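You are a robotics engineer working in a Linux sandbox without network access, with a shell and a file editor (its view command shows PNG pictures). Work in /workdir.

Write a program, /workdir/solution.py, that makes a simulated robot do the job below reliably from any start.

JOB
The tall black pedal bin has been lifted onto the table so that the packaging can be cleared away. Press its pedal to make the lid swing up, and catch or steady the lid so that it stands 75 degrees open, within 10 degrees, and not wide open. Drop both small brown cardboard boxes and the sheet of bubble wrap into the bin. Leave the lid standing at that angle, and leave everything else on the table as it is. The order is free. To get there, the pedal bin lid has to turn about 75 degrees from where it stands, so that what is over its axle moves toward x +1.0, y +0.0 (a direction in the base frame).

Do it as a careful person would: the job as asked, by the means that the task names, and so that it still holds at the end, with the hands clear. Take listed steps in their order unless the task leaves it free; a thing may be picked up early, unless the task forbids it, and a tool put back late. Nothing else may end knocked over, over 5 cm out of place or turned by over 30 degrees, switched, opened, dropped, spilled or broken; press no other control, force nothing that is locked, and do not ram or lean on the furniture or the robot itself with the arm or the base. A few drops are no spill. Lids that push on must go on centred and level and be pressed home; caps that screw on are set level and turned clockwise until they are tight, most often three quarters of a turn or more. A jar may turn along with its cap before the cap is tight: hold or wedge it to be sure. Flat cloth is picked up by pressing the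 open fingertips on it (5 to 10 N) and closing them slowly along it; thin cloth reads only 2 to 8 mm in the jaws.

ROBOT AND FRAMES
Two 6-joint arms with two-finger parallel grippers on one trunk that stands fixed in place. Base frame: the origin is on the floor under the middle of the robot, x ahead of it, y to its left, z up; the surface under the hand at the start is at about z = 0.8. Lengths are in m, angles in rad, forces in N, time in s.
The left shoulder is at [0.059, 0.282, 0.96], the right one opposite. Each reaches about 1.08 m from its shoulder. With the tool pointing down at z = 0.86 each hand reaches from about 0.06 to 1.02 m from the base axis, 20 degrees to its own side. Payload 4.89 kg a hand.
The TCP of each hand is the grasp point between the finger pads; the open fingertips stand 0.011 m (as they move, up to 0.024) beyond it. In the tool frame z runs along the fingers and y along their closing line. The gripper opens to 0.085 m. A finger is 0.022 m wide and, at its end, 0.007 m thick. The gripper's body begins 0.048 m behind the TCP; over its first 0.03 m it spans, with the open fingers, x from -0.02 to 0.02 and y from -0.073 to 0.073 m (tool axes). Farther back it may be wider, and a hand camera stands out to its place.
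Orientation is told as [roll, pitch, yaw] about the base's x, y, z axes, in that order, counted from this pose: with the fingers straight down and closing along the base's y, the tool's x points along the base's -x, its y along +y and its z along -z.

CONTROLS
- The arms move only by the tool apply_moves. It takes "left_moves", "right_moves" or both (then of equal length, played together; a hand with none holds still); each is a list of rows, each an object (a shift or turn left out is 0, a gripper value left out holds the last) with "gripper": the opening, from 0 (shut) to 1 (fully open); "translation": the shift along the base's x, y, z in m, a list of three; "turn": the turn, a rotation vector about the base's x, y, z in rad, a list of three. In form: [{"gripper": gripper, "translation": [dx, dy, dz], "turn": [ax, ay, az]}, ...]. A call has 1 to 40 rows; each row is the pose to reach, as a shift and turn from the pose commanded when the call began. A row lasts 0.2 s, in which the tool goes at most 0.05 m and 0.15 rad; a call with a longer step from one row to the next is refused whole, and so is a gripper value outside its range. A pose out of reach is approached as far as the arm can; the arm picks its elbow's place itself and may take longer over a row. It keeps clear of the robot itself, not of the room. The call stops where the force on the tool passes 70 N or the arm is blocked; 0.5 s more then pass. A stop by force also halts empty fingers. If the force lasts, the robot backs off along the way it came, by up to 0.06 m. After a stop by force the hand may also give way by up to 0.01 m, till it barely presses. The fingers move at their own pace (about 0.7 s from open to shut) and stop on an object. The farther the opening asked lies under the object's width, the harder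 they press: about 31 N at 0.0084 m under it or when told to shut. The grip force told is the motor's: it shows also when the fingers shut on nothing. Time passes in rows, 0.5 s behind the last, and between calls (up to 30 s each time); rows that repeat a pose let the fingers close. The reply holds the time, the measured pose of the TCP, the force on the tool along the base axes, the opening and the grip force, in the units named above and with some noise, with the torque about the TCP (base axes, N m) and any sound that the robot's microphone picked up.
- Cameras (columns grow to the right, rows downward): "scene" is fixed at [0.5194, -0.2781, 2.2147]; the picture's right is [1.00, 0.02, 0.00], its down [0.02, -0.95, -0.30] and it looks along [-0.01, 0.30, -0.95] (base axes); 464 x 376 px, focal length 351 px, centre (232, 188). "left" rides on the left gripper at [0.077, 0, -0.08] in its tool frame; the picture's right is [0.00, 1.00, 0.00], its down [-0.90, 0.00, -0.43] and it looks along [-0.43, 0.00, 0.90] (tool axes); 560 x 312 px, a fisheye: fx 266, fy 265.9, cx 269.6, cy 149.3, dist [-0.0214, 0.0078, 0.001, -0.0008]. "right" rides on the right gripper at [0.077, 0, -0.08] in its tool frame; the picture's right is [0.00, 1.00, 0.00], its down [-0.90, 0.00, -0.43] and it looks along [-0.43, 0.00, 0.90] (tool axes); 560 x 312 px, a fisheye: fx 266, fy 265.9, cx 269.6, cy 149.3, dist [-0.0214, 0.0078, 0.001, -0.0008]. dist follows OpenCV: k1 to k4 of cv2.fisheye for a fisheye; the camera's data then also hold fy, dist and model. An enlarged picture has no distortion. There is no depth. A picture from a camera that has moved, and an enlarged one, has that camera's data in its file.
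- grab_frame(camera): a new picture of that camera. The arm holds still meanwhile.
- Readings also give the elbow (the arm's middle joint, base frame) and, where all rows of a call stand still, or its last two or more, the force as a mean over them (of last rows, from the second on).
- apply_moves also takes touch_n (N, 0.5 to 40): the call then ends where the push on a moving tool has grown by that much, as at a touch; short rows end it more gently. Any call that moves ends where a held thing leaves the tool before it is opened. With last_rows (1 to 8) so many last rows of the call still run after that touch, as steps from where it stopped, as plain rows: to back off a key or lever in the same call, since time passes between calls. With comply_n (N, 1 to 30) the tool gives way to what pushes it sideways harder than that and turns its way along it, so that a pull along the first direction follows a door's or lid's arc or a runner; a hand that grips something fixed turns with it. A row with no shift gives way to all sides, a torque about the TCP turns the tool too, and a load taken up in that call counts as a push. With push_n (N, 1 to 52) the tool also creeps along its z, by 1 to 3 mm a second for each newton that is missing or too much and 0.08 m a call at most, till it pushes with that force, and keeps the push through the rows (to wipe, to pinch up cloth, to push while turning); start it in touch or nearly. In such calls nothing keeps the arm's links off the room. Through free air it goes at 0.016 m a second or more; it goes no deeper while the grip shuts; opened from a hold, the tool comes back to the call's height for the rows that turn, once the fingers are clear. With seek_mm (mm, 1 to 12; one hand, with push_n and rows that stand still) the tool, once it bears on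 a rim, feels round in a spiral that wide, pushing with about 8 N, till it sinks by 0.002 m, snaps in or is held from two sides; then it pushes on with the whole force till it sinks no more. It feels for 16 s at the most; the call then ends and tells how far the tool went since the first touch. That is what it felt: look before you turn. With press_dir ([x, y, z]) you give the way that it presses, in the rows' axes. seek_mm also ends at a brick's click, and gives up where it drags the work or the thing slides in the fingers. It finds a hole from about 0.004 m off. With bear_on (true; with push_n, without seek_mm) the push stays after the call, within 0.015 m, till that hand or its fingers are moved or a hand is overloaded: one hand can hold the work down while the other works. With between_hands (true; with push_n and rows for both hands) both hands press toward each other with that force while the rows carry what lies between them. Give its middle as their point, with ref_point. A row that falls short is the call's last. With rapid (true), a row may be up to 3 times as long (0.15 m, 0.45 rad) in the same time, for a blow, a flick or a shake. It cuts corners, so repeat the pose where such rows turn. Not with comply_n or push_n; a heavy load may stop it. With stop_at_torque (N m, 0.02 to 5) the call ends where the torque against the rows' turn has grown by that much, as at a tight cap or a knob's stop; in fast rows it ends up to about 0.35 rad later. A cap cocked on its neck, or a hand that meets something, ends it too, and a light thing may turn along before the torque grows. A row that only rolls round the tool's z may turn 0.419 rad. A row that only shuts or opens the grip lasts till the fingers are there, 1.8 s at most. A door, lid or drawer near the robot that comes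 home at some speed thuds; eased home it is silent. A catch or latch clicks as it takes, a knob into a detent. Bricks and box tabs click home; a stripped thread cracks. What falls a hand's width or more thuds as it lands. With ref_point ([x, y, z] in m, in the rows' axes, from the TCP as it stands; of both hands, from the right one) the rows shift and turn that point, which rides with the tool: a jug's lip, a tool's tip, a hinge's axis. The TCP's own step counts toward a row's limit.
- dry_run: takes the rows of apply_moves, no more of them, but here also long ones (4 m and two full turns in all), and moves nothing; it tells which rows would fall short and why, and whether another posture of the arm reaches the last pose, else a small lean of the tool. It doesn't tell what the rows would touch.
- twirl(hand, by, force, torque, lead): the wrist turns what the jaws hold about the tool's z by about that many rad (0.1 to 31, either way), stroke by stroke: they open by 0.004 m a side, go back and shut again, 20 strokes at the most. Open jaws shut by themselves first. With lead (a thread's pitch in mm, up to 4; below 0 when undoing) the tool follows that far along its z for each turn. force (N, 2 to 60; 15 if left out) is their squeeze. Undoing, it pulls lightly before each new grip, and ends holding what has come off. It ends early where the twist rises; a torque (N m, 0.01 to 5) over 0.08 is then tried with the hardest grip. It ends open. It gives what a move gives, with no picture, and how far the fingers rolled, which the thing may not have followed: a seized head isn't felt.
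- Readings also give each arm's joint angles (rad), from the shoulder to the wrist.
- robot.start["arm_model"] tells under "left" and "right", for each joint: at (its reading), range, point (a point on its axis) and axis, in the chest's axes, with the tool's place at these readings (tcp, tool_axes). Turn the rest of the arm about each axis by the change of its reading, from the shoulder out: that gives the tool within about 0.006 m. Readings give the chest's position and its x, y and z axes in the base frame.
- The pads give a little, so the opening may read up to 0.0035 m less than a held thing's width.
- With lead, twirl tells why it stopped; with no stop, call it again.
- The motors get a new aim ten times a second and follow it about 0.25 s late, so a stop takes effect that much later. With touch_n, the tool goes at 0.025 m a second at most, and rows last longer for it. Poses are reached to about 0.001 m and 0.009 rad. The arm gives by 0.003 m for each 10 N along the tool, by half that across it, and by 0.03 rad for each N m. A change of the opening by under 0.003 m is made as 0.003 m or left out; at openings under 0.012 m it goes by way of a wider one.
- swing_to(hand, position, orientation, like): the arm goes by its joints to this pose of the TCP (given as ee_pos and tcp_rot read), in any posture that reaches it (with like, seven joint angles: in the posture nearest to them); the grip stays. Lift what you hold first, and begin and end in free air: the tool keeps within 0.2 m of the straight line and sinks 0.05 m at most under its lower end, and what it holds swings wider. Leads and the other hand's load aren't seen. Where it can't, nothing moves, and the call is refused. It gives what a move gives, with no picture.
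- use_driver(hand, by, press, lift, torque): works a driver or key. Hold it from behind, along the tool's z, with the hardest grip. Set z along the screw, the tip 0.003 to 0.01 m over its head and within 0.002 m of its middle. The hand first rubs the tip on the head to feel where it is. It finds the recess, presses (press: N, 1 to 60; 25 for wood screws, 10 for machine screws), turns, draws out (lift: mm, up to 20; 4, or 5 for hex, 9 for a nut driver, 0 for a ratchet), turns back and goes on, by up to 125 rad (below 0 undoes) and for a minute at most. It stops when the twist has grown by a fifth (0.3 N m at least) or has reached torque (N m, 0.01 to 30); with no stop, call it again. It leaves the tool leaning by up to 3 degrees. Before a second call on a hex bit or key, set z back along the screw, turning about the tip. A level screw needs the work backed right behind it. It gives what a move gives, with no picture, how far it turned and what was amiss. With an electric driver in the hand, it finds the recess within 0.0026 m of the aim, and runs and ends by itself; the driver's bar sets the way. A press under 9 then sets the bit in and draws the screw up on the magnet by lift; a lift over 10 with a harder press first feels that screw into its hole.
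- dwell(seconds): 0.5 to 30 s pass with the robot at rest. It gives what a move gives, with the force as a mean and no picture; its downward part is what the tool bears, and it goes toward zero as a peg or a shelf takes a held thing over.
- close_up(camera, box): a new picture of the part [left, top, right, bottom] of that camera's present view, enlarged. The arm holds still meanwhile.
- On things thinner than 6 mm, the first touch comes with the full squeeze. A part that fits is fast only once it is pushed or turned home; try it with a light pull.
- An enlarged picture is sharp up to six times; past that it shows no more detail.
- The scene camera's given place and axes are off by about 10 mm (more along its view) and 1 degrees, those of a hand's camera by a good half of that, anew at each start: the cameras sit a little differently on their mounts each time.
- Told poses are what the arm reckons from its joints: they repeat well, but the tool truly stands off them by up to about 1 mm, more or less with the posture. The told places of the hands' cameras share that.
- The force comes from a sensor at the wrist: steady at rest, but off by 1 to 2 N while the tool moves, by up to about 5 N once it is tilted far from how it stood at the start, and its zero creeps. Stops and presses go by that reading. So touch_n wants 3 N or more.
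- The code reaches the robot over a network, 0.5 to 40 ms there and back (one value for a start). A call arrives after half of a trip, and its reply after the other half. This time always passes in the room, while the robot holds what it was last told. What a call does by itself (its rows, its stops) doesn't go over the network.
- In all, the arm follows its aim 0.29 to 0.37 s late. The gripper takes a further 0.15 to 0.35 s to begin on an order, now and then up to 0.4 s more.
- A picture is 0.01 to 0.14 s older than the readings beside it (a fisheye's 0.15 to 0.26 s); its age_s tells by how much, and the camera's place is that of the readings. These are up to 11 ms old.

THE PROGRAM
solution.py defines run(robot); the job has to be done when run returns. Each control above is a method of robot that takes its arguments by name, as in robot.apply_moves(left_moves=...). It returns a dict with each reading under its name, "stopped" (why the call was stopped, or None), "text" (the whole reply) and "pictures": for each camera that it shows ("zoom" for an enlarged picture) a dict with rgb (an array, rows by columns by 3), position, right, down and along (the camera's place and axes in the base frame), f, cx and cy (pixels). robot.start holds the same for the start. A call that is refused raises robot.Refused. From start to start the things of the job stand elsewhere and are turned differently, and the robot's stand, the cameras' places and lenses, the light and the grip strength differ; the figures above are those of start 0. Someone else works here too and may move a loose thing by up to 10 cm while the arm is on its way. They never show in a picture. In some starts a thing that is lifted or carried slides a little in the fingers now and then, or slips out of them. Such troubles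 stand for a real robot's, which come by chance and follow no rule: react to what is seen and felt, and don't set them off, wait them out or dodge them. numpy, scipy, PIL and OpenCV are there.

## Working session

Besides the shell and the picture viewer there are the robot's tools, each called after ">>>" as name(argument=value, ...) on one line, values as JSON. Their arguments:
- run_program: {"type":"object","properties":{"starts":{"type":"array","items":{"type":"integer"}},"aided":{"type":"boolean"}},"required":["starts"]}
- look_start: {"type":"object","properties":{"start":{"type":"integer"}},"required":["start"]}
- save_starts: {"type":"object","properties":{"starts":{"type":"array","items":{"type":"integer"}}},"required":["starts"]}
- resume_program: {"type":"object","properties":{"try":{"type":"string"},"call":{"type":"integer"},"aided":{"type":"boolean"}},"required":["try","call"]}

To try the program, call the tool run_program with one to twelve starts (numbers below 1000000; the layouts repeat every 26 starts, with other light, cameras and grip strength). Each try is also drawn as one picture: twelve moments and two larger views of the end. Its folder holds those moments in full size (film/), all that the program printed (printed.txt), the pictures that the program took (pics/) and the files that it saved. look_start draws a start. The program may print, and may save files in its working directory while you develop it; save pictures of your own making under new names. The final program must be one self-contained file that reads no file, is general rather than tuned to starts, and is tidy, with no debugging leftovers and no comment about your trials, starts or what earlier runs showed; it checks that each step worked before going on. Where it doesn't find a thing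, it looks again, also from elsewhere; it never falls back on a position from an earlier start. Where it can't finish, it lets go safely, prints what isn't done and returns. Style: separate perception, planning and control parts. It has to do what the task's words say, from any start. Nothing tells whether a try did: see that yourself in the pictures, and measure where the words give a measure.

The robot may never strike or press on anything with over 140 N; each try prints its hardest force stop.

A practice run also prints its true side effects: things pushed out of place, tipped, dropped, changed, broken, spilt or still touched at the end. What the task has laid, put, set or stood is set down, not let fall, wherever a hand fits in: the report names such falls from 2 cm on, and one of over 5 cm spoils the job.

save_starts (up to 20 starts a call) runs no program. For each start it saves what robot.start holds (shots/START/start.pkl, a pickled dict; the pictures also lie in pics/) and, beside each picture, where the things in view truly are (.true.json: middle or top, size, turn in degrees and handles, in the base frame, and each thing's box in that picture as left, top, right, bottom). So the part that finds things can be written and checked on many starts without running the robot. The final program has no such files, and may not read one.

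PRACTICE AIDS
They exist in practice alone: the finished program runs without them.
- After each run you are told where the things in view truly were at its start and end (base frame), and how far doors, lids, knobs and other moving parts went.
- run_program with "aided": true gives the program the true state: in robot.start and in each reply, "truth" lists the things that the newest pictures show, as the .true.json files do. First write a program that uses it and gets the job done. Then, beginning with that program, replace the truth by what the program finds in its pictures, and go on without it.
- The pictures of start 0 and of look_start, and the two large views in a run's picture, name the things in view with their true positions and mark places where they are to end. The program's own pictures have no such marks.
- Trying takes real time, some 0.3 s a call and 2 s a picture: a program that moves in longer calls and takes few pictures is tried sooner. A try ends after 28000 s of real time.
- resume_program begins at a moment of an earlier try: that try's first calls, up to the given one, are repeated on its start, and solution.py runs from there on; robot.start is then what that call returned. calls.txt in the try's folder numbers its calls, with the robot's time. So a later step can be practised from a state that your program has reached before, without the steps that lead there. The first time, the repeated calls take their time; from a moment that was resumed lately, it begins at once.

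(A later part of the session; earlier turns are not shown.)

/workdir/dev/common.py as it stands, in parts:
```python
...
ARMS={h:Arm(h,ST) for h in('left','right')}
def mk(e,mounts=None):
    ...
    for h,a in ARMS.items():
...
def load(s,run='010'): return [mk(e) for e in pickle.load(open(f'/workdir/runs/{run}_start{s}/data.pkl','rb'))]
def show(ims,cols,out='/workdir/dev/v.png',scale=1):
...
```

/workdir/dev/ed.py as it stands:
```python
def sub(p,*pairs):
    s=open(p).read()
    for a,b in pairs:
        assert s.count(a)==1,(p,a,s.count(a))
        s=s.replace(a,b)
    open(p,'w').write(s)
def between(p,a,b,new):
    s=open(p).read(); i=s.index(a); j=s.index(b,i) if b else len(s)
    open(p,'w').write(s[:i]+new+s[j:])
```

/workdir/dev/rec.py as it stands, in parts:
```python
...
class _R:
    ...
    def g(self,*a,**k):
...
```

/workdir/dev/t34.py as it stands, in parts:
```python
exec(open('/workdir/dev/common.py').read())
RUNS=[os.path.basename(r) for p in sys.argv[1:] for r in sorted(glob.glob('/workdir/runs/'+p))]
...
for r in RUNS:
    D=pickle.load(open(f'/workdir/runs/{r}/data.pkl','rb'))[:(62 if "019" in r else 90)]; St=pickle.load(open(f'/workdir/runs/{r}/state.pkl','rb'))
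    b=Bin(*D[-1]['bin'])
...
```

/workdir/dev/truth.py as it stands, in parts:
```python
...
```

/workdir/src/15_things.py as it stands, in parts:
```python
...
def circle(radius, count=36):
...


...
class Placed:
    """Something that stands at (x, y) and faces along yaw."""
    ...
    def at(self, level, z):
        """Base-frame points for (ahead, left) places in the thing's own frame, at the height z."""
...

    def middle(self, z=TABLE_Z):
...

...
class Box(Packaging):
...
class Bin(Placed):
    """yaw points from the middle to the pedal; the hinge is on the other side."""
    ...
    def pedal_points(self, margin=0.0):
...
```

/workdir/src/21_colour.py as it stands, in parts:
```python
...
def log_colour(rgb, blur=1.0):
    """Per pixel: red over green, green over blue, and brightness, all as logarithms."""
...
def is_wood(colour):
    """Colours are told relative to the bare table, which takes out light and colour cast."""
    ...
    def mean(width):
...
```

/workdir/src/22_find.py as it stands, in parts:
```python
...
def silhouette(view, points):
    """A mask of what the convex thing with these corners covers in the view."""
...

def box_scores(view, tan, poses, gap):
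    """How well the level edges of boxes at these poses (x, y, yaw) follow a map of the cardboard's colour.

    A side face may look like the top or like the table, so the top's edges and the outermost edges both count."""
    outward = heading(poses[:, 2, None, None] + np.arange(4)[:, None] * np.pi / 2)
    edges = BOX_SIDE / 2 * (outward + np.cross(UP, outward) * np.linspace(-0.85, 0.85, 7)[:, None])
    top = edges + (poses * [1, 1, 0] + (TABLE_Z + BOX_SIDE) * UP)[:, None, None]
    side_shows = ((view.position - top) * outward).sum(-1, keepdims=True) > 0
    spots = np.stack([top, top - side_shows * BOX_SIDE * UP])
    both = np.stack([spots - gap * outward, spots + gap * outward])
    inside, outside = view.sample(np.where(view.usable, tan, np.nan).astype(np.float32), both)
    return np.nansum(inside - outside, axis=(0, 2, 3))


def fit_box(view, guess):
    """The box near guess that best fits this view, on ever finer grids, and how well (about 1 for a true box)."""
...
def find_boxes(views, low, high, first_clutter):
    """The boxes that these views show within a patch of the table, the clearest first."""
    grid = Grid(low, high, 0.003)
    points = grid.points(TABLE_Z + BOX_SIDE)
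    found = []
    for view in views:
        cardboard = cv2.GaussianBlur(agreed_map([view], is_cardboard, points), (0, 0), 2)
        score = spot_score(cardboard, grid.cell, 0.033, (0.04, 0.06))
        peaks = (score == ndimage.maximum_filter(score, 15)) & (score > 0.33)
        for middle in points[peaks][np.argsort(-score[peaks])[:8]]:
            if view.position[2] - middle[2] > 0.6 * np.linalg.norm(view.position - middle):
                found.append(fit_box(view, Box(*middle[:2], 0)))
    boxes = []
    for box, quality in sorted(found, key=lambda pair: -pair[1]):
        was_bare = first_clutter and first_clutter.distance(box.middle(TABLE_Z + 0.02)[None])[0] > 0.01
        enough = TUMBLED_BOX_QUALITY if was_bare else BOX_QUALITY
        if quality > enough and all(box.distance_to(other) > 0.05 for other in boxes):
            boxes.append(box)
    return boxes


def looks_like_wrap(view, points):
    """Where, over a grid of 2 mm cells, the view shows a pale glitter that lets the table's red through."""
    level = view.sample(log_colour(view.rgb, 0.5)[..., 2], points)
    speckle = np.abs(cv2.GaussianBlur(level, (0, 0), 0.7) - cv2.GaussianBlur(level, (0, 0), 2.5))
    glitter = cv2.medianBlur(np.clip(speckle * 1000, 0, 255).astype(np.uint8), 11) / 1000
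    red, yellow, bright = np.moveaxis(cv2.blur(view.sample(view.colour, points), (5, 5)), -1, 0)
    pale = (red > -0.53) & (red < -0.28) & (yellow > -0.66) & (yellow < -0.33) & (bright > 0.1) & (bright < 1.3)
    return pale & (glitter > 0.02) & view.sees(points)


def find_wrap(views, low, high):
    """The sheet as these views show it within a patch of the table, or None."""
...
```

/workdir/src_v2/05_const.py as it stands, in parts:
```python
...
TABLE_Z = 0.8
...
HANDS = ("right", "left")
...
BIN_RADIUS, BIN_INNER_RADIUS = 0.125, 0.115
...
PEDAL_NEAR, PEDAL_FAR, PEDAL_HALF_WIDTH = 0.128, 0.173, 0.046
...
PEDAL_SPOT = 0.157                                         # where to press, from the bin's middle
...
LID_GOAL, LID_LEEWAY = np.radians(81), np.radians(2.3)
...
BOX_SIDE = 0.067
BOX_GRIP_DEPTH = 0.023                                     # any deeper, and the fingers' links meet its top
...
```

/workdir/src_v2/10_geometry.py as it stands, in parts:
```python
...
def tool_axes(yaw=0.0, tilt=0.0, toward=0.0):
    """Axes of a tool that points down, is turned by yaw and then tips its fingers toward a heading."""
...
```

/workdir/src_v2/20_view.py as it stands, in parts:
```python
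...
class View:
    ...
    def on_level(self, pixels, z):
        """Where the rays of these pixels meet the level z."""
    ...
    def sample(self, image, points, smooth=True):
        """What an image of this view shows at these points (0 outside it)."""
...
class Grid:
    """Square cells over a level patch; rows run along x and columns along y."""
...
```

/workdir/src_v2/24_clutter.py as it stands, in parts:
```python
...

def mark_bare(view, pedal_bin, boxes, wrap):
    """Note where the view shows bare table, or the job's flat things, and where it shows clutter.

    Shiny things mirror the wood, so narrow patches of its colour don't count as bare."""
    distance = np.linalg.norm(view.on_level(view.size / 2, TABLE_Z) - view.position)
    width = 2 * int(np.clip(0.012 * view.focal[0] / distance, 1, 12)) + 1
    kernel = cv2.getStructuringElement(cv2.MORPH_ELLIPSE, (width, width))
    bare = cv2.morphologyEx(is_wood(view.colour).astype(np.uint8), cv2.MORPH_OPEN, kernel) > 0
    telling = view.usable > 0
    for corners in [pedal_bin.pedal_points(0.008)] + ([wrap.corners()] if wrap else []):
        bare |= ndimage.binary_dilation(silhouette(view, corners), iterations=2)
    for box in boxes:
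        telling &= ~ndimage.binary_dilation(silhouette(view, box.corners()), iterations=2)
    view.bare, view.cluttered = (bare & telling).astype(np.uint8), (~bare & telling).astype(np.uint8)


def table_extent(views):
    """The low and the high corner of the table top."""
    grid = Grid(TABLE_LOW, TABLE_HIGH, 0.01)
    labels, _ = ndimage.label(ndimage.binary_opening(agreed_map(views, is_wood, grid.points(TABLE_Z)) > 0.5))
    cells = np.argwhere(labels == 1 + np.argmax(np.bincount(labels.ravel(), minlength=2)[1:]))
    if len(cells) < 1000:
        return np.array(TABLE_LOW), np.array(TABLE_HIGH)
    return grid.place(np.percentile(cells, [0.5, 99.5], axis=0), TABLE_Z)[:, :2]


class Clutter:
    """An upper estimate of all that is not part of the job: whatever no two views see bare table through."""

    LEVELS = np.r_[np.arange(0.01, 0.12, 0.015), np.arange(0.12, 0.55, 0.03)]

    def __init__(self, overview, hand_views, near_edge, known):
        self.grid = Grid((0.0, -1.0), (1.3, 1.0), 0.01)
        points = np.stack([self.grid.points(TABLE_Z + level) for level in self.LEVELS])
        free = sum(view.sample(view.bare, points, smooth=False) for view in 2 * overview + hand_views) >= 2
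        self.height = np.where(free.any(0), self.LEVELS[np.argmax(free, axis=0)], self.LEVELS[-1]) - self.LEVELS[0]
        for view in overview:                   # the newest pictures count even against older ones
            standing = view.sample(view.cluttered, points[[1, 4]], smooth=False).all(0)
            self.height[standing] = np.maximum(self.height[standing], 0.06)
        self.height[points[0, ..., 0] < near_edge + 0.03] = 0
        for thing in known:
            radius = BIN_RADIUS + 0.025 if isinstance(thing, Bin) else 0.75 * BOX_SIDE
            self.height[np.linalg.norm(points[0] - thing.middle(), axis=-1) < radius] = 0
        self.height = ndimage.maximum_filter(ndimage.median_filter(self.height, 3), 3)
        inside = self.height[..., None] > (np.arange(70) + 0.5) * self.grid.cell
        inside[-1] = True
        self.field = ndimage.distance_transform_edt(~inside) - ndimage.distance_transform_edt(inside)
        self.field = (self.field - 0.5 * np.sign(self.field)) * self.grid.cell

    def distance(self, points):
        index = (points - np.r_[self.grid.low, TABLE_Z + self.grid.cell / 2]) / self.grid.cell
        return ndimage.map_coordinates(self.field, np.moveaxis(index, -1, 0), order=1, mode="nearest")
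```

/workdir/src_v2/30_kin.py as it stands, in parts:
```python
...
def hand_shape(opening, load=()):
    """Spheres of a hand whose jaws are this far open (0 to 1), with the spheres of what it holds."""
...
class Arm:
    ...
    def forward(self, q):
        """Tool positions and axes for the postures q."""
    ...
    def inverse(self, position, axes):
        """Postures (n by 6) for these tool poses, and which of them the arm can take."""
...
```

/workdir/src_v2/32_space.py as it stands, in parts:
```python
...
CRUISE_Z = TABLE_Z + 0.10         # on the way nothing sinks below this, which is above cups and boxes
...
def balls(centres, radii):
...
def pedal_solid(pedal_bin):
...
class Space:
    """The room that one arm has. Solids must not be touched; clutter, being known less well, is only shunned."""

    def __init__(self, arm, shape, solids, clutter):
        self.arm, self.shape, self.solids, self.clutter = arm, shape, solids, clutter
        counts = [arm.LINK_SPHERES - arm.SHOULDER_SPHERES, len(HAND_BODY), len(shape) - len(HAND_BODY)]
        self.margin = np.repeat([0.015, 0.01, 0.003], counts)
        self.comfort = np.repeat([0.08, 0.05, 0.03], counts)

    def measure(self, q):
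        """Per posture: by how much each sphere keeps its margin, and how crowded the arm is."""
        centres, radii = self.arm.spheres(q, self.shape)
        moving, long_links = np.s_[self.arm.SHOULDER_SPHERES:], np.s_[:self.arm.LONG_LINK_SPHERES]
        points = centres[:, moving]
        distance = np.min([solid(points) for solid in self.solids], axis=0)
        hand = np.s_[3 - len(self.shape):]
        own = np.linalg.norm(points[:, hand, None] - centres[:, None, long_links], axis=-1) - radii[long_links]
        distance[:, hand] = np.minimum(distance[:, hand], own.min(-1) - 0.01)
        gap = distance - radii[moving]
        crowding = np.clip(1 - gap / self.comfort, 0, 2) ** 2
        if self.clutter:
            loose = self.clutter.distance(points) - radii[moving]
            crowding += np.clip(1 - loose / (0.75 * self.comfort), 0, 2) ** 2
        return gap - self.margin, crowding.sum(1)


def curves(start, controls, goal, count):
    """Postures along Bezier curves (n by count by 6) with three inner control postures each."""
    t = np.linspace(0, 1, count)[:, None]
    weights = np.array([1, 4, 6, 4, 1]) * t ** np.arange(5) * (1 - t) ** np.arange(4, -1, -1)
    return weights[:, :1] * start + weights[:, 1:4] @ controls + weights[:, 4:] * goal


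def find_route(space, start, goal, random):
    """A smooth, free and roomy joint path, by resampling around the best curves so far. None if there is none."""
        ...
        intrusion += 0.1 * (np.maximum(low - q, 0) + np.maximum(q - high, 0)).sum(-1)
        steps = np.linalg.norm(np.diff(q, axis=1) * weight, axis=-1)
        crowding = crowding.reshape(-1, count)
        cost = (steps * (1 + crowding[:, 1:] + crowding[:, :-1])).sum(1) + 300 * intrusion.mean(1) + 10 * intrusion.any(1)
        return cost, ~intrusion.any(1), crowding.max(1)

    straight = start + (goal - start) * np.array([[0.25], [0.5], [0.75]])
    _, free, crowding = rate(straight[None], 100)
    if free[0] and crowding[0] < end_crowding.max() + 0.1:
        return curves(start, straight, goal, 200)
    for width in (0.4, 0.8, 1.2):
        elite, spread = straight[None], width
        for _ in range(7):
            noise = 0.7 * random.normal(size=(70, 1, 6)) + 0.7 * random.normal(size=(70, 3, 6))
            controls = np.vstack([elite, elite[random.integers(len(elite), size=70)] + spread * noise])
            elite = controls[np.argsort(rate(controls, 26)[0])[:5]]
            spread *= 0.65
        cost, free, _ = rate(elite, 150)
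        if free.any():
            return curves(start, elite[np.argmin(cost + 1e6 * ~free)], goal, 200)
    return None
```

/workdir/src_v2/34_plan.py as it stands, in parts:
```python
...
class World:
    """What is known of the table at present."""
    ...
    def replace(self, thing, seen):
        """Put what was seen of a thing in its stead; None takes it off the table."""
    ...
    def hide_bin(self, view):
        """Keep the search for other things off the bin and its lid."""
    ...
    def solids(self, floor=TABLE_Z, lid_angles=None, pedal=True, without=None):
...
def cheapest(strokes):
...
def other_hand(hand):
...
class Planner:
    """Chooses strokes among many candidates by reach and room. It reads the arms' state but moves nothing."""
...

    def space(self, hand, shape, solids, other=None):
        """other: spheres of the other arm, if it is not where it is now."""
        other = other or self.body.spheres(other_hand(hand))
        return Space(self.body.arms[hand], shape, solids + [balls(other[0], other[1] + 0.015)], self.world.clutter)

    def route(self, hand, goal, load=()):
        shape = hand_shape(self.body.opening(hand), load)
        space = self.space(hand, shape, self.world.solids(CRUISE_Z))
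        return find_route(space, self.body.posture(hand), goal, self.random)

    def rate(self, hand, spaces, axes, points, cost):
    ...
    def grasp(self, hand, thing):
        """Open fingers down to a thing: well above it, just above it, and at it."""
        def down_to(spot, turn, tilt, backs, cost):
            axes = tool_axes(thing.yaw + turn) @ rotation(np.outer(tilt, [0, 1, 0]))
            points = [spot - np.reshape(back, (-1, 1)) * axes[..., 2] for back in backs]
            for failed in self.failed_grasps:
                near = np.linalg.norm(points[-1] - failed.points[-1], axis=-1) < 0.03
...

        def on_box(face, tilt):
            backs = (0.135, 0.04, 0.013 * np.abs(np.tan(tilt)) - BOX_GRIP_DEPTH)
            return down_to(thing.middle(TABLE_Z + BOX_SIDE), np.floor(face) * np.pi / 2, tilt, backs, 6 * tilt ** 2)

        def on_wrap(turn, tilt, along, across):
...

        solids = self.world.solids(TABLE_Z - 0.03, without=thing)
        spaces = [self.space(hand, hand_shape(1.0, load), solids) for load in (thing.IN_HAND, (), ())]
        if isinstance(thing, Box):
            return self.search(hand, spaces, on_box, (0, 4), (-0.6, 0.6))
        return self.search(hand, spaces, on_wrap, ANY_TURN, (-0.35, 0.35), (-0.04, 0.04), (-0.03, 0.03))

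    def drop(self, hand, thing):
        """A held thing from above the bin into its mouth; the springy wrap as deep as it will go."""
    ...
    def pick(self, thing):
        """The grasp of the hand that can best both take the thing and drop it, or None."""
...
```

```bash
cd /workdir && cat dev/t12.py; cat src/30_kin.py
```

```text
exec(open('/workdir/dev/t5.py').read().split('ims=[]')[0])
from truth import T
class FB:
    arms=ARMS
    def __init__(s):
        s.q={h:ARMS[h].inverse(np.array([0.3,-0.42,1.2])*ARMS[h].mirror,tool_axes(0.5*ARMS[h].mirror[1]))[0][0] for h in HANDS}; s.o={h:1.0 for h in HANDS}
    def posture(s,h): return s.q[h]
    def opening(s,h): return s.o[h]
    def spheres(s,h):
        c,r=ARMS[h].spheres(s.q[h],hand_shape(s.o[h])); return c[0],r
CL=pickle.load(open('/workdir/dev/clutter.pkl','rb'))
def d(k):
    if k is None: return 'NONE'
    z=k.axes[:,2]; return '%s tilt%2.0f az%4.0f z%.3f c%.1f'%(k.hand[0],np.degrees(np.arccos(min(1,-z[2]))),np.degrees(np.arctan2(z[1],z[0])),k.points[-1][2],k.cost)
def world(s):
    t=dict(T(s))
    if s in SS: t.update(load(s)[-1].truth)
    if 'pedal' in t: b=tbin(t)
    else: b=Bin(*t['pedal bin']['centre'][:2],np.radians(t['pedal bin']['yaw']-90))
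    W=World(b); W.boxes=[Box(*t[n]['centre'][:2],np.radians(t[n]['yaw'])) for n in('tamper box','basket box') if n in t]
    W.wrap=Wrap(*t['bubble wrap']['centre'][:2],np.pi/2,np.array(t['bubble wrap']['corners']))
    if s in CL:
        C=Clutter.__new__(Clutter); C.grid=Grid((0.0, -1.0), (1.3, 1.0), 0.01); C.height,C.field=CL[s]; W.clutter=C
    return W
if __name__=='__main__':
  for s in (map(int,sys.argv[1:]) if sys.argv[1:] else range(26)):
    W=world(s); B=FB(); P=Planner(B,W); t0=time.process_time()
    pr=P.press_and_steady(); t1=time.process_time()
    print(s,'press',d(pr and pr[0]),'| steady',d(pr and pr[1]),'%.1fs'%(t1-t0))
    W.lid_angle=LID_GOAL; o=[]
    for th in W.boxes+[W.wrap]:
        g=P.pick(th); o.append(d(g)+' > '+d(g and P.drop(g.hand,th)))
    print('    ',' | '.join(o),'%.1fs'%(time.process_time()-t1))
# ======================================================================
# Planning: the arms' kinematics and shape
# ======================================================================

JOINTS = [0, 1, 3, 4, 5, 6]       # the readings hold one more entry, which never moves

# Spheres (x, y, z, radius) in the tool frame.
HAND_BODY = [(0, 0, -0.275, 0.043), (0, 0, -0.24, 0.043), (0, 0, -0.205, 0.042), (0, 0, -0.17, 0.042),
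             (0, 0, -0.145, 0.040), (0, 0, -0.12, 0.040), (0.082, 0, -0.10, 0.022), (0.055, 0, -0.115, 0.013),
             (-0.042, 0, -0.105, 0.023), (0, 0.02, -0.08, 0.027), (0, -0.02, -0.08, 0.027)]
FINGER_OPEN = [(0, 0.058, -0.08, 0.021), (0, 0.058, -0.05, 0.021), (0, 0.05, -0.022, 0.013), (0, 0.048, 0.0, 0.011)]
FINGER_SHUT = [(0, 0.043, -0.068, 0.022), (0, 0.025, -0.04, 0.020), (0, 0.006, -0.012, 0.013), (0, 0.002, 0.013, 0.011)]


def hand_shape(opening, load=()):
    """Spheres of a hand whose jaws are this far open (0 to 1), with the spheres of what it holds."""
    finger = opening * np.array(FINGER_OPEN) + (1 - opening) * np.array(FINGER_SHUT)
    return np.vstack([HAND_BODY, finger, finger * [1, -1, 1, 1], *load])


def fingertip(axes, direction):
    """From the TCP to the spot of the shut fingers' end that leads when they move in a direction."""
    lead = np.tanh(8 * (direction @ axes)) * [0.011, 0.007, 0] + [0, 0, 0.024]
    return (axes @ lead[..., None])[..., 0]


class Arm:
    """A six-joint arm in the posture with the elbow up. The left one is the right one's mirror image."""

    SHOULDER_SPHERES, LONG_LINK_SPHERES, LINK_SPHERES = 3, 19, 25       # counted from the shoulder out

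    def __init__(self, name, start):
        model = start["arm_model"][name]
        point = np.array(model["point"])[JOINTS]
        axis = np.array(model["axis"])[JOINTS]
        self.name = name
        self.mirror = np.array([1.0, -1.0 if name == "left" else 1.0, 1.0])
        self.base = (point[0] + start["chest position"]) * self.mirror
        self.upper_arm = np.linalg.norm(np.cross(point[2] - point[1], axis[1]))
        self.forearm = np.linalg.norm(np.cross(point[3] - point[2], axis[1]))
        self.offset = abs((point[4] - point[0]) @ axis[1])
        self.wrist = abs((point[5] - point[3]) @ axis[4])
        self.tool = abs((np.array(model["tcp"]) - point[4]) @ axis[5])
        self.low, self.high = (np.array(model["range"])[JOINTS] + [0.08, -0.08]).T
        self.low[2] = 0.25                        # keep off the stretched elbow ...
        self.low[4], self.high[4] = 0.4, 2.7      # ... and the stretched wrist

    def _chain(self, q):
        """Joint centres, sideways direction and tool axes for postures q (n by 6), before mirroring."""
        sin, cos = np.sin(q)[..., None], np.cos(q)[..., None]
        ahead = cos[:, 0] * [1, 0, 0] + sin[:, 0] * [0, 1, 0]
        side = cos[:, 0] * [0, 1, 0] - sin[:, 0] * [1, 0, 0]

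        def leaning(angle):
            return np.sin(angle)[:, None] * ahead + np.cos(angle)[:, None] * UP

        pitch = q[:, 1] + q[:, 2] - q[:, 3]
        out, up = leaning(pitch + np.pi / 2), leaning(pitch)
        elbow = self.base + self.upper_arm * leaning(q[:, 1])
        wrist = elbow + self.forearm * leaning(q[:, 1] + q[:, 2])
        z = cos[:, 4] * side - sin[:, 4] * up
        across = sin[:, 4] * side + cos[:, 4] * up
        x = sin[:, 5] * across - cos[:, 5] * out
        y = cos[:, 5] * across + sin[:, 5] * out
        tcp = wrist + self.offset * side + self.wrist * out + self.tool * z
        return elbow, wrist, side, out, tcp, np.stack([x, y, z], axis=-1)

    def _mirrored(self, axes):
        return axes * self.mirror[:, None] * self.mirror

    def forward(self, q):
        """Tool positions and axes for the postures q."""
        *_, tcp, axes = self._chain(np.atleast_2d(q))
        return tcp * self.mirror, self._mirrored(axes)

    def inverse(self, position, axes):
        """Postures (n by 6) for these tool poses, and which of them the arm can take."""
        axes = self._mirrored(np.reshape(axes, (-1, 3, 3)))
        x, z = axes[..., 0], axes[..., 2]
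        centre = np.atleast_2d(position) * self.mirror - self.tool * z - self.base
        x, z = np.broadcast_to(x, centre.shape), np.broadcast_to(z, centre.shape)
        distance = np.maximum(np.hypot(centre[:, 0], centre[:, 1]), self.offset)
        pan = np.arctan2(centre[:, 1], centre[:, 0]) - np.arcsin(self.offset / distance)
        ahead = np.stack([np.cos(pan), np.sin(pan), 0 * pan], axis=1)
        side = np.cross(UP, ahead)
        bend = np.arccos(np.clip((z * side).sum(1), -1, 1))
        pitch = np.arctan2(-(z * ahead).sum(1), -z[:, 2])
        out = np.cos(pitch)[:, None] * ahead - np.sin(pitch)[:, None] * UP
        wrist = centre - self.wrist * out
        reach, height = (wrist * ahead).sum(1), wrist[:, 2]
        a, b = self.upper_arm, self.forearm
        elbow = np.arccos(np.clip((reach ** 2 + height ** 2 - a * a - b * b) / (2 * a * b), -1, 1))
        lift = np.arctan2(reach, height) - np.arctan2(b * np.sin(elbow), a + b * np.cos(elbow))
        middle = (self.low[3] + self.high[3]) / 2
        flex = wrapped(lift + elbow - pitch - middle) + middle
        roll = np.arctan2((x * np.cross(z, -out)).sum(1), -(x * out).sum(1))
        q = np.stack([pan, lift, elbow, flex, bend, roll], axis=1)
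        return q, self.allows(q) & (distance > self.offset + 0.05)

    def allows(self, q):
        return ((q >= self.low) & (q <= self.high)).all(-1)

    def spheres(self, q, hand):
        """Centres (n by m by 3) and radii of the spheres that cover the arm and then the hand."""
        elbow, wrist, side, out, tcp, axes = self._chain(np.atleast_2d(q))
        base = np.broadcast_to(self.base, elbow.shape)
        shifted = self.offset * side
        links = [(base, base, 1, 0.075),
                 (base + shifted, elbow + shifted, 7, 0.062),
                 (elbow + 0.04 * side, elbow + 0.16 * side, 3, 0.068),
                 (elbow, wrist, 8, 0.048),
                 (wrist - 0.02 * side, wrist + shifted, 4, 0.046),
                 (wrist + shifted - 0.02 * out, wrist + shifted + 0.05 * out, 2, 0.046)]
        centres = [(a + (b - a) * t) * self.mirror for a, b, n, _ in links for t in np.linspace(0, 1, n)]
        radii = [radius for *_, n, radius in links for _ in range(n)]
        on_hand = (tcp * self.mirror)[:, None] + hand[:, :3] @ self._mirrored(axes).transpose(0, 2, 1)
        return np.concatenate([np.stack(centres, axis=1), on_hand], axis=1), np.r_[radii, hand[:, 3]]
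```

```bash
cd /workdir && python3 - <<'EOF'
exec(open('/workdir/dev/ed.py').read())
# ---- perception
sub('src/22_find.py',
('''def box_scores(view''','''def speckle(view, points):
    """The fine contrast that the view shows over a grid of 2 mm cells."""
    level = view.sample(log_colour(view.rgb, 0.5)[..., 2], points)
    return np.abs(cv2.GaussianBlur(level, (0, 0), 0.7) - cv2.GaussianBlur(level, (0, 0), 2.5))


def is_plain(view, box):
    """Whether most of a box's top is as even as cardboard is."""
    face = Grid((-0.026, -0.026), (0.027, 0.027), 0.002).points(0)[..., :2]
    return np.median(speckle(view, box.at(face, TABLE_Z + BOX_SIDE))) < 0.045


def box_scores(view'''),
('''                found.append(fit_box(view, Box(*middle[:2], 0)))
    boxes = []
    for box, quality in sorted(found, key=lambda pair: -pair[1]):''','''                found.append((*fit_box(view, Box(*middle[:2], 0)), view))
    boxes = []
    for box, quality, view in sorted(found, key=lambda sighting: -sighting[1]):'''),
("if quality > enough and all(","if quality > enough and is_plain(view, box) and all("),
('''    level = view.sample(log_colour(view.rgb, 0.5)[..., 2], points)
    speckle = np.abs(cv2.GaussianBlur(level, (0, 0), 0.7) - cv2.GaussianBlur(level, (0, 0), 2.5))
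    glitter = cv2.medianBlur(np.clip(speckle * 1000,''','''    glitter = cv2.medianBlur(np.clip(speckle(view, points) * 1000,'''))
between('src/24_clutter.py','def mark_bare(','def table_extent(','''def mark_bare(view, flat, loose):
    """Note where the view shows bare table and where clutter. Flat things count as bare, loose ones as neither.

    Shiny things mirror the wood, so narrow patches of its colour don't count as bare."""
    distance = np.linalg.norm(view.on_level(view.size / 2, TABLE_Z) - view.position)
    width = 2 * int(np.clip(0.012 * view.focal[0] / distance, 1, 12)) + 1
    kernel = cv2.getStructuringElement(cv2.MORPH_ELLIPSE, (width, width))
    bare = cv2.morphologyEx(is_wood(view.colour).astype(np.uint8), cv2.MORPH_OPEN, kernel) > 0
    telling = view.usable > 0
    for corners in flat:
        bare |= ndimage.binary_dilation(silhouette(view, corners), iterations=2)
    for corners in loose:
        telling &= ~ndimage.binary_dilation(silhouette(view, corners), iterations=2)
    view.bare, view.cluttered = (bare & telling).astype(np.uint8), (~bare & telling).astype(np.uint8)


''')
between('src/24_clutter.py','class Clutter:',None,'''class Clutter:
    """An upper estimate of all that is not part of the job: whatever no two views see bare table through."""

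    LEVELS = np.r_[np.arange(0.01, 0.12, 0.015), np.arange(0.12, 0.55, 0.03)]
    SCATTER = 0.08                              # how far a falling thing tumbles

    def __init__(self, earlier, views, near_edge, pedal_bin, boxes):
        self.grid = Grid((0.0, -1.0), (1.3, 1.0), 0.01)
        points = np.stack([self.grid.points(TABLE_Z + level) for level in self.LEVELS])
        overview = [view for view in views if view.camera == "scene"]
        self.sightings = sum(view.sample(view.bare, points, smooth=False).astype(int) for view in overview + views)
        self.sightings += earlier.sightings if earlier else 0
        free = self.sightings >= 2
        height = np.where(free.any(0), self.LEVELS[np.argmax(free, axis=0)], self.LEVELS[-1]) - self.LEVELS[0]
        for view in overview:                   # the newest pictures count even against older ones
            standing = view.sample(view.cluttered, points[[1, 4]], smooth=False).all(0)
            height[standing] = np.maximum(height[standing], 0.06)

        def within(thing, radius):
            return np.linalg.norm(points[0] - thing.middle(), axis=-1) < radius

        off_table = points[0, ..., 0] < near_edge + 0.03
        height[off_table | within(pedal_bin, BIN_RADIUS + 0.025)] = 0
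        for box in boxes:
            height[within(box, 0.75 * BOX_SIDE)] = 0
        self.height = ndimage.maximum_filter(ndimage.median_filter(height, 3), 3)
        inside = self.height[..., None] > (np.arange(70) + 0.5) * self.grid.cell
        inside[-1] = True
        field = ndimage.distance_transform_edt(~inside) - ndimage.distance_transform_edt(inside)
        self.field = (field - 0.5 * np.sign(field)) * self.grid.cell
        pedal = within(Placed(*pedal_bin.at([PEDAL_SPOT, 0], 0)[:2], 0), 0.06)
        awkward = np.maximum(off_table | (self.height > 0.02), 0.3 * (pedal | within(pedal_bin, BIN_RADIUS + 0.05)))
        self.hazards = ndimage.gaussian_filter(awkward, self.SCATTER / self.grid.cell)

    def distance(self, points):
        index = (points - np.r_[self.grid.low, TABLE_Z + self.grid.cell / 2]) / self.grid.cell
        return ndimage.map_coordinates(self.field, np.moveaxis(index, -1, 0), order=1, mode="nearest")

    def hazard(self, points):
        """The chance that what falls from these points lands on something, by the bin's foot or off the table."""
        return self.hazards[self.grid.index(points)]
''')
# ---- planning
sub('src/32_space.py',
('''    """The room that one arm has. Solids must not be touched; clutter, being known less well, is only shunned."""

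    def __init__(self, arm, shape, solids, clutter):
        self.arm, self.shape, self.solids, self.clutter = arm, shape, solids, clutter
''','''    """The room that one arm has. Solids must not be touched; clutter, being known less well, is only shunned.

    A laden hand also keeps over bare table."""

    def __init__(self, arm, shape, solids, clutter, laden=False):
        self.arm, self.shape, self.solids, self.clutter, self.laden = arm, shape, solids, clutter, laden
'''),
('''            crowding += np.clip(1 - loose / (0.75 * self.comfort), 0, 2) ** 2
        return gap - self.margin, crowding.sum(1)
''','''            crowding += np.clip(1 - loose / (0.75 * self.comfort), 0, 2) ** 2
            crowding[:, -1] += 25 * self.laden * self.clutter.hazard(points[:, -1])
        return gap - self.margin, crowding.sum(1)

    def is_doubtful(self, q):
        """Whether the hand may meet clutter in any of these postures."""
        centres, radii = self.arm.spheres(q, self.shape)
        hand = np.s_[-len(self.shape):]
        return bool(self.clutter) and (self.clutter.distance(centres[:, hand]) < radii[hand]).any()
'''),
("    if free[0] and crowding[0] <","    if free[0] and not space.laden and crowding[0] <"),
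('''        for _ in range(7):
''','''        for _ in range(14 if space.laden else 7):
'''),
("            spread *= 0.65","            spread *= 0.82 if space.laden else 0.65"))
sub('src/34_plan.py',
('''    def space(self, hand, shape, solids, other=None):''','''    def space(self, hand, shape, solids, other=None, laden=False):'''),
('''        other = other or self.body.spheres(other_hand(hand))
        return Space(self.body.arms[hand], shape, solids + [balls(other[0], other[1] + 0.015)], self.world.clutter)
''','''        centres, radii = other or self.body.spheres(other_hand(hand))
        return Space(self.body.arms[hand], shape, solids + [balls(centres, radii + 0.015)], self.world.clutter, laden)
'''),
('''        shape = hand_shape(self.body.opening(hand), load)
        space = self.space(hand, shape, self.world.solids(CRUISE_Z))
        return find_route(space, self.body.posture(hand), goal, self.random)
''','''        """Postures that lead to the goal (None if there is no way), and whether the hand has to feel its way."""
        shape = hand_shape(self.body.opening(hand), load)
        space = self.space(hand, shape, self.world.solids(CRUISE_Z), laden=bool(load))
        postures = find_route(space, self.body.posture(hand), goal, self.random)
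        return postures, postures is not None and space.is_doubtful(postures)
'''),
('''        def on_box(face, tilt):
            backs = (0.135, 0.04, 0.013 * np.abs(np.tan(tilt)) - BOX_GRIP_DEPTH)
            return down_to(thing.middle(TABLE_Z + BOX_SIDE), np.floor(face) * np.pi / 2, tilt, backs, 6 * tilt ** 2)
''','''        def on_box(face, tilt, skew):
            nearest = BOX_SIDE / 2 * (np.cos(tilt) + np.abs(np.sin(tilt)))
            backs = [nearest + back for back in (0.135, 0.04, -BOX_GRIP_DEPTH)]
            turn, cost = np.floor(face) * np.pi / 2 + skew, 6 * tilt ** 2 + 150 * skew ** 2
            return down_to(thing.middle(TABLE_Z + BOX_SIDE / 2), turn, tilt, backs, cost)
'''),
("        solids = self.world.solids(TABLE_Z - 0.03, without=thing)","        solids = self.world.solids(TABLE_Z - 0.03 * isinstance(thing, Wrap), without=thing)"),
("(0, 4), (-0.6, 0.6))","(0, 4), (-1.1, 1.1), (-0.2, 0.2))"),
("(-0.35, 0.35), (-0.04, 0.04), (-0.03, 0.03))","(-0.35, 0.35), (-0.07, 0.07), (-0.03, 0.03))"))
EOF
cat > dev/t35.py <<'EOF'
# offline: carry routes over the hazard map, and grasp coverage round the bin
exec(open('/workdir/dev/common.py').read())
class FB:
    arms=ARMS
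    def __init__(s):
        s.q={h:ARMS[h].inverse(np.array([0.3,-0.42,1.2])*ARMS[h].mirror,tool_axes(0.5*ARMS[h].mirror[1]))[0][0] for h in HANDS}; s.o={h:1.0 for h in HANDS}
    def posture(s,h): return s.q[h]
    def opening(s,h): return s.o[h]
    def spheres(s,h):
        c,r=ARMS[h].spheres(s.q[h],hand_shape(s.o[h])); return c[0],r
def d(k):
    if k is None: return 'NONE'
    z=k.axes[:,2]; return '%s tilt%2.0f az%4.0f c%.1f'%(k.hand[0],np.degrees(np.arccos(min(1,-z[2]))),np.degrees(np.arctan2(z[1],z[0])),k.cost)
def world(r):
    f='/workdir/dev/w_%s.pkl'%r
    if os.path.exists(f): return pickle.load(open(f,'rb'))
    D=pickle.load(open(f'/workdir/runs/{r}/data.pkl','rb')); St=pickle.load(open(f'/workdir/runs/{r}/state.pkl','rb'))
    V=[]
    for e in D[:15]:
        if e['tag']=='survey' or e['tag']=='start' and e['cam']!='scene':
            v=mk(e,St['mounts']); v.colour=log_colour(v.rgb)-St['colours'][e['cam']].astype(np.float32); V.append(v)
    W=World(Bin(*D[-1]['bin']))
    for v in V: W.hide_bin(v)
    W.boxes=find_boxes(V,*St['table'],None); W.wrap=find_wrap(V,*St['table'])
    for v in V: mark_bare(v,[W.pedal_bin.pedal_points(0.008),W.wrap.corners()],[b.corners() for b in W.boxes])
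    W.clutter=Clutter(None,V,St['table'][0,0],W.pedal_bin,W.boxes); W.clutter.sightings=None; W.lid_angle=LID_GOAL
    pickle.dump(W,open(f,'wb')); return W
def canvas(W):
    C=W.clutter; im=np.dstack([C.hazards*300,C.hazards*100,(C.height>0.02)*160]).clip(0,255).astype(np.uint8)
    im=np.ascontiguousarray(cv2.resize(im[10:110,35:165][::-1,::-1],None,fx=3,fy=3,interpolation=cv2.INTER_NEAREST))
    px=lambda p:np.rint(np.stack([(0.645-p[...,1])*300,(1.095-p[...,0])*300],-1)).astype(np.int32)
    cv2.polylines(im,[px(W.pedal_bin.at(circle(BIN_RADIUS),0)),px(W.pedal_bin.pedal_points()[:4])],True,(255,255,255),1)
    return im,px
if __name__=='__main__':
  ims=[]
  for r in sys.argv[1:]:
    W=world(r); im,px=canvas(W); out=[]
    for th in [W.wrap]+W.boxes:
        B=FB(); P=Planner(B,W); g=P.pick(th); W.replace(th,None); B.q[g.hand]=g.postures[0]; B.o[g.hand]=0.8 if isinstance(th,Box) else 0.1
        k=P.drop(g.hand,th); t=time.process_time(); q,doubt=P.route(g.hand,k.postures[0],th.IN_HAND); t=time.process_time()-t
        p=ARMS[g.hand].forward(q)[0]; cv2.polylines(im,[px(p)],False,(0,255,0) if g.hand=='right' else (0,255,255),1)
        out.append('%s>%s hz%.2f zmax%.2f len%.2f %s %.1fs'%(d(g),d(k),W.clutter.hazard(p).mean(),p[:,2].max(),np.linalg.norm(np.diff(p,axis=0),axis=1).sum(),'DOUBT' if doubt else '',t))
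    print(r,*out,sep='\n   '); cv2.putText(im,r,(3,290),0,0.5,(255,255,0),1); ims.append(im)
  show(ims,4)
EOF
python3 dev/t35.py 023_start4 023_start9 023_start20 023_start22 024_start17 024_start25 024_start118 024_start120
```

```text
023_start4
   l tilt 9 az  -3 c1.5>l tilt26 az   8 c0.7 hz0.05 zmax1.29 len0.60  2.0s
   l tilt 0 az -53 c0.2>l tilt31 az   4 c0.6 hz0.04 zmax1.26 len0.73  1.6s
   r tilt12 az  16 c1.2>r tilt60 az  48 c1.1 hz0.22 zmax1.30 len0.63  1.6s
023_start9
   r tilt 3 az  -4 c0.6>r tilt48 az  85 c1.8 hz0.07 zmax1.29 len0.62  2.0s
   r tilt 0 az -68 c0.2>r tilt50 az  86 c1.0 hz0.05 zmax1.74 len1.40  1.7s
   r tilt 0 az 134 c0.2>r tilt50 az  87 c1.0 hz0.04 zmax1.75 len1.39  1.7s
023_start20
   r tilt 5 az  -6 c0.9>r tilt44 az  44 c1.5 hz0.10 zmax1.28 len0.60  2.1s
   r tilt 0 az  49 c0.1>r tilt46 az  46 c0.9 hz0.06 zmax1.55 len1.24  1.9s
   r tilt 8 az-111 c1.2>r tilt46 az  48 c0.8 hz0.07 zmax1.26 len0.98  1.7s
023_start22
   r tilt 7 az  -4 c1.0>r tilt36 az  41 c1.1 hz0.06 zmax1.28 len0.65  1.9s
   r tilt 6 az 127 c0.4>r tilt36 az  46 c0.7 hz0.07 zmax1.26 len1.00  1.9s
   r tilt 0 az-138 c0.1>r tilt36 az  43 c0.6 hz0.04 zmax1.66 len1.33  1.6s
024_start17
   r tilt 4 az  -5 c0.7>r tilt39 az  35 c1.3 hz0.07 zmax1.28 len0.61  2.2s
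   r tilt 0 az  81 c0.1>r tilt40 az  42 c0.7 hz0.05 zmax1.34 len0.91  1.8s
   r tilt22 az-128 c1.7>r tilt40 az  41 c0.7 hz0.04 zmax1.26 len0.82  1.7s
024_start25
   r tilt 6 az  -5 c0.9>r tilt39 az  48 c1.3 hz0.08 zmax1.28 len0.67  2.0s
   l tilt10 az-150 c0.9>l tilt 0 az   0 c0.1 hz0.06 zmax1.26 len0.77  1.7s
   l tilt 1 az -93 c0.2>l tilt 0 az   0 c0.1 hz0.04 zmax1.26 len0.65  1.5s
024_start118
   r tilt 5 az  -5 c1.0>r tilt38 az  43 c1.2 hz0.07 zmax1.29 len0.65  2.1s
   l tilt11 az   7 c0.6>l tilt 0 az   0 c0.2 hz0.04 zmax1.26 len0.62  1.8s
   r tilt 4 az-104 c0.8>r tilt38 az  45 c0.6 hz0.07 zmax1.26 len0.98  1.5s
024_start120
   r tilt 6 az  -6 c1.0>r tilt38 az  45 c1.2 hz0.08 zmax1.28 len0.56  2.2s
   l tilt 8 az -28 c0.5>l tilt 0 az   0 c0.1 hz0.06 zmax1.26 len0.67  1.7s
   l tilt 0 az-137 c0.2>l tilt 0 az   0 c0.2 hz0.06 zmax1.29 len0.74  1.5s
```

View /workdir/dev/v.png

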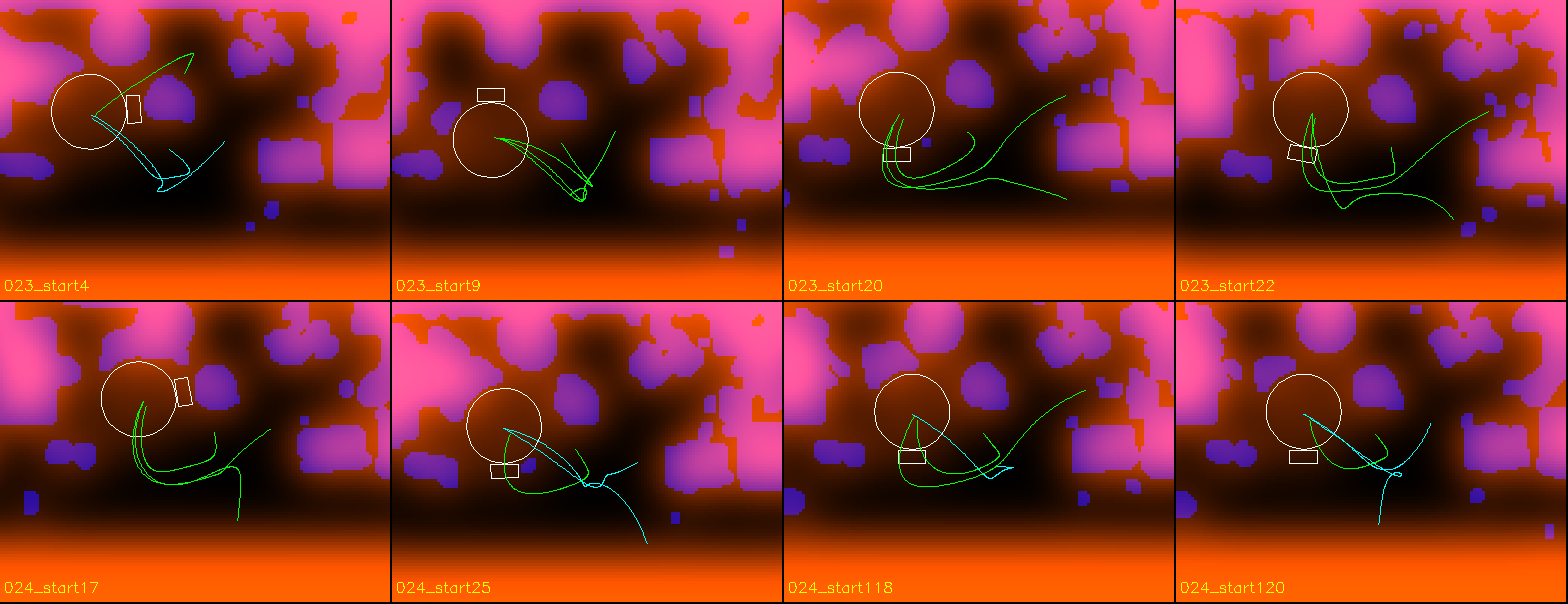

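```bash
cd /workdir && python3 - <<'EOF'
exec(open('/workdir/dev/ed.py').read())
sub('src/32_space.py',("""            crowding[:, -1] += 25 * self.laden * self.clutter.hazard(points[:, -1])
""","""        if self.laden:
            load = points[:, -1]
            crowding[:, -1] += 18 * self.clutter.hazard(load) + 14 * (load[:, 2] - CRUISE_Z - 0.1) ** 2
"""),("A laden hand also keeps over bare table.","A laden hand also keeps low and over bare table."))
sub('src/24_clutter.py',("""        pedal = within(Placed(*pedal_bin.at([PEDAL_SPOT, 0], 0)[:2], 0), 0.06)
        awkward = np.maximum(off_table | (self.height > 0.02), 0.3 * (pedal | within(pedal_bin, BIN_RADIUS + 0.05)))
""","""        pedal = within(Placed(*pedal_bin.at([PEDAL_SPOT, 0], 0)[:2], 0), PEDAL_HALF_WIDTH)
        awkward = np.maximum(off_table | pedal | (self.height > 0.02), 0.2 * within(pedal_bin, BIN_RADIUS + 0.05))
"""))
EOF
rm dev/w_*.pkl; python3 dev/t35.py 023_start4 023_start9 023_start20 023_start22 024_start17 024_start25 024_start118 024_start120 | cut -c1-100
```

```text
023_start4
   l tilt 9 az  -3 c1.5>l tilt26 az   8 c0.7 hz0.07 zmax1.29 len0.53  1.9s
   l tilt 0 az -53 c0.2>l tilt31 az   4 c0.6 hz0.05 zmax1.26 len0.71  1.6s
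   r tilt12 az  16 c1.2>r tilt60 az  48 c1.1 hz0.23 zmax1.26 len0.55 DOUBT 1.5s
023_start9
   r tilt 3 az  -4 c0.6>r tilt48 az  85 c1.8 hz0.06 zmax1.28 len0.56  2.0s
   r tilt 0 az -68 c0.2>r tilt50 az  86 c1.0 hz0.05 zmax1.26 len0.71  1.5s
   r tilt 0 az 134 c0.2>r tilt50 az  87 c1.0 hz0.09 zmax1.26 len0.52  1.6s
023_start20
   r tilt 5 az  -6 c0.9>r tilt44 az  44 c1.5 hz0.09 zmax1.28 len0.51  2.1s
   r tilt 0 az  49 c0.1>r tilt46 az  46 c0.9 hz0.08 zmax1.26 len0.92  1.6s
   r tilt 8 az-111 c1.2>r tilt46 az  48 c0.8 hz0.08 zmax1.26 len0.97  1.5s
023_start22
   r tilt 7 az  -4 c1.0>r tilt36 az  41 c1.1 hz0.06 zmax1.28 len0.55  1.9s
   r tilt 6 az 127 c0.4>r tilt36 az  46 c0.7 hz0.05 zmax1.26 len0.93  1.5s
   r tilt 0 az-138 c0.1>r tilt36 az  43 c0.6 hz0.06 zmax1.26 len0.67  1.4s
024_start17
   r tilt 4 az  -5 c0.7>r tilt39 az  35 c1.3 hz0.08 zmax1.28 len0.57  2.0s
   r tilt 0 az  81 c0.1>r tilt40 az  42 c0.7 hz0.04 zmax1.26 len0.87  1.7s
   r tilt22 az-128 c1.7>r tilt40 az  41 c0.7 hz0.04 zmax1.26 len0.79  1.4s
024_start25
   r tilt 6 az  -5 c0.9>r tilt39 az  48 c1.3 hz0.09 zmax1.28 len0.52  2.0s
   l tilt10 az-150 c0.9>l tilt 0 az   0 c0.1 hz0.06 zmax1.26 len0.75  1.7s
   l tilt 1 az -93 c0.2>l tilt 0 az   0 c0.1 hz0.05 zmax1.26 len0.61  1.6s
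024_start118
   r tilt 5 az  -5 c1.0>r tilt38 az  43 c1.2 hz0.09 zmax1.28 len0.47  2.0s
   l tilt11 az   7 c0.6>l tilt 0 az   0 c0.2 hz0.04 zmax1.26 len0.52  1.6s
   r tilt 4 az-104 c0.8>r tilt38 az  45 c0.6 hz0.08 zmax1.26 len0.81  1.6s
024_start120
   r tilt 6 az  -6 c1.0>r tilt38 az  45 c1.2 hz0.08 zmax1.28 len0.51  2.1s
   l tilt 8 az -28 c0.5>l tilt 0 az   0 c0.1 hz0.04 zmax1.26 len0.65  1.8s
   l tilt 0 az-137 c0.2>l tilt 0 az   0 c0.2 hz0.04 zmax1.26 len0.64  1.8s
```

View /workdir/dev/v.png

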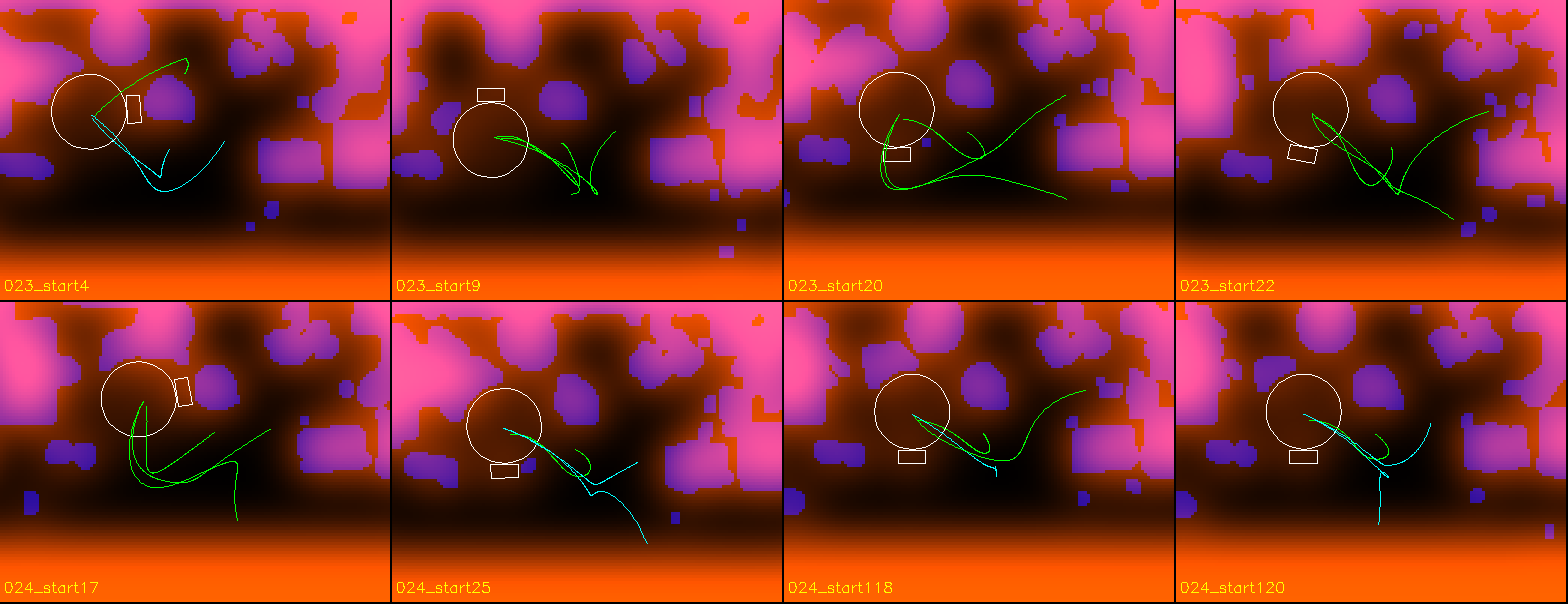

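```bash
cd /workdir && cat > dev/t36.py <<'EOF'
exec(open('/workdir/dev/t35.py').read().split("if __name__")[0])
rng=np.random.default_rng(1)
for r in sys.argv[1:]:
    W=world(r); W.wrap=None; b=W.pedal_bin; print(r,round(b.x,2),round(b.y,2),round(np.degrees(b.yaw)))
    for gap in (0.002,0.02):
        o=[]
        for bear in range(90,390,30):
            a=np.radians(bear); rel=rng.uniform(0,np.pi/2)
            R=BIN_RADIUS+gap+BOX_SIDE/2*(np.cos(rel)+np.sin(rel))
            while True:
                box=Box(b.x+R*np.cos(a),b.y+R*np.sin(a),a+rel)
                P=box.at(Grid((-.034,-.034),(.035,.035),0.0085).points(0)[...,:2],0.82)
                if pedal_solid(b)(P).min()>0: break
                R+=0.004
            if W.clutter.distance(P).min()<-0.01: o.append('%d:x'%bear); continue
            W.boxes=[box]; P=Planner(FB(),W); g=cheapest([P.grasp(h,box) for h in HANDS])
            o.append('%d:%s'%(bear,'NONE(%d)'%np.degrees(rel) if g is None else '%s%.0f/%.0f'%(g.hand[0],np.degrees(np.arccos(-g.axes[2,2])),g.cost)))
        print('  ',gap,*o)
EOF
python3 dev/t36.py 023_start4 023_start9 023_start20 023_start22 024_start17 024_start25
```

```text
023_start4 0.72 0.35 273
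   0.002 90:x 120:l17/2 150:l16/1 180:l18/1 210:l16/1 240:l21/2 270:x 300:NONE(36) 330:x 360:x
   0.02 90:x 120:l13/2 150:x 180:l11/1 210:l10/1 240:r12/1 270:x 300:NONE(36) 330:x 360:x
023_start9 0.63 0.32 0
   0.002 90:x 120:x 150:l18/1 180:l18/1 210:l18/1 240:r16/1 270:r18/1 300:x 330:r30/8 360:NONE(87)
   0.02 90:l16/3 120:x 150:l11/1 180:l11/1 210:l11/1 240:r12/1 270:r10/1 300:x 330:r30/6 360:NONE(5)
023_start20 0.73 0.27 180
   0.002 90:x 120:x 150:l11/1 180:l4/0 210:l36/3 240:r19/1 270:r36/7 300:x 330:NONE(13) 360:x
   0.02 90:l13/4 120:x 150:l30/3 180:l4/0 210:l10/1 240:r12/1 270:x 300:x 330:x 360:x
023_start22 0.73 0.2 170
   0.002 90:l13/26 120:l18/3 150:x 180:l4/0 210:l16/1 240:r16/1 270:r14/7 300:r19/4 330:x 360:x
   0.02 90:l7/23 120:l10/1 150:x 180:l1/0 210:l10/1 240:r12/1 270:x 300:r23/11 330:x 360:x
024_start17 0.77 0.18 280
   0.002 90:l40/10 120:l15/1 150:l14/1 180:l16/1 210:l16/1 240:r17/1 270:x 300:x 330:x 360:x
   0.02 90:l11/11 120:l11/1 150:l14/1 180:l13/1 210:r10/1 240:r10/1 270:x 300:x 330:x 360:x
024_start25 0.68 0.27 181
   0.002 90:x 120:l14/2 150:l10/1 180:l4/0 210:x 240:r16/1 270:r38/8 300:x 330:NONE(89) 360:x
   0.02 90:x 120:x 150:l18/2 180:l4/0 210:x 240:r11/1 270:x 300:x 330:x 360:x
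```

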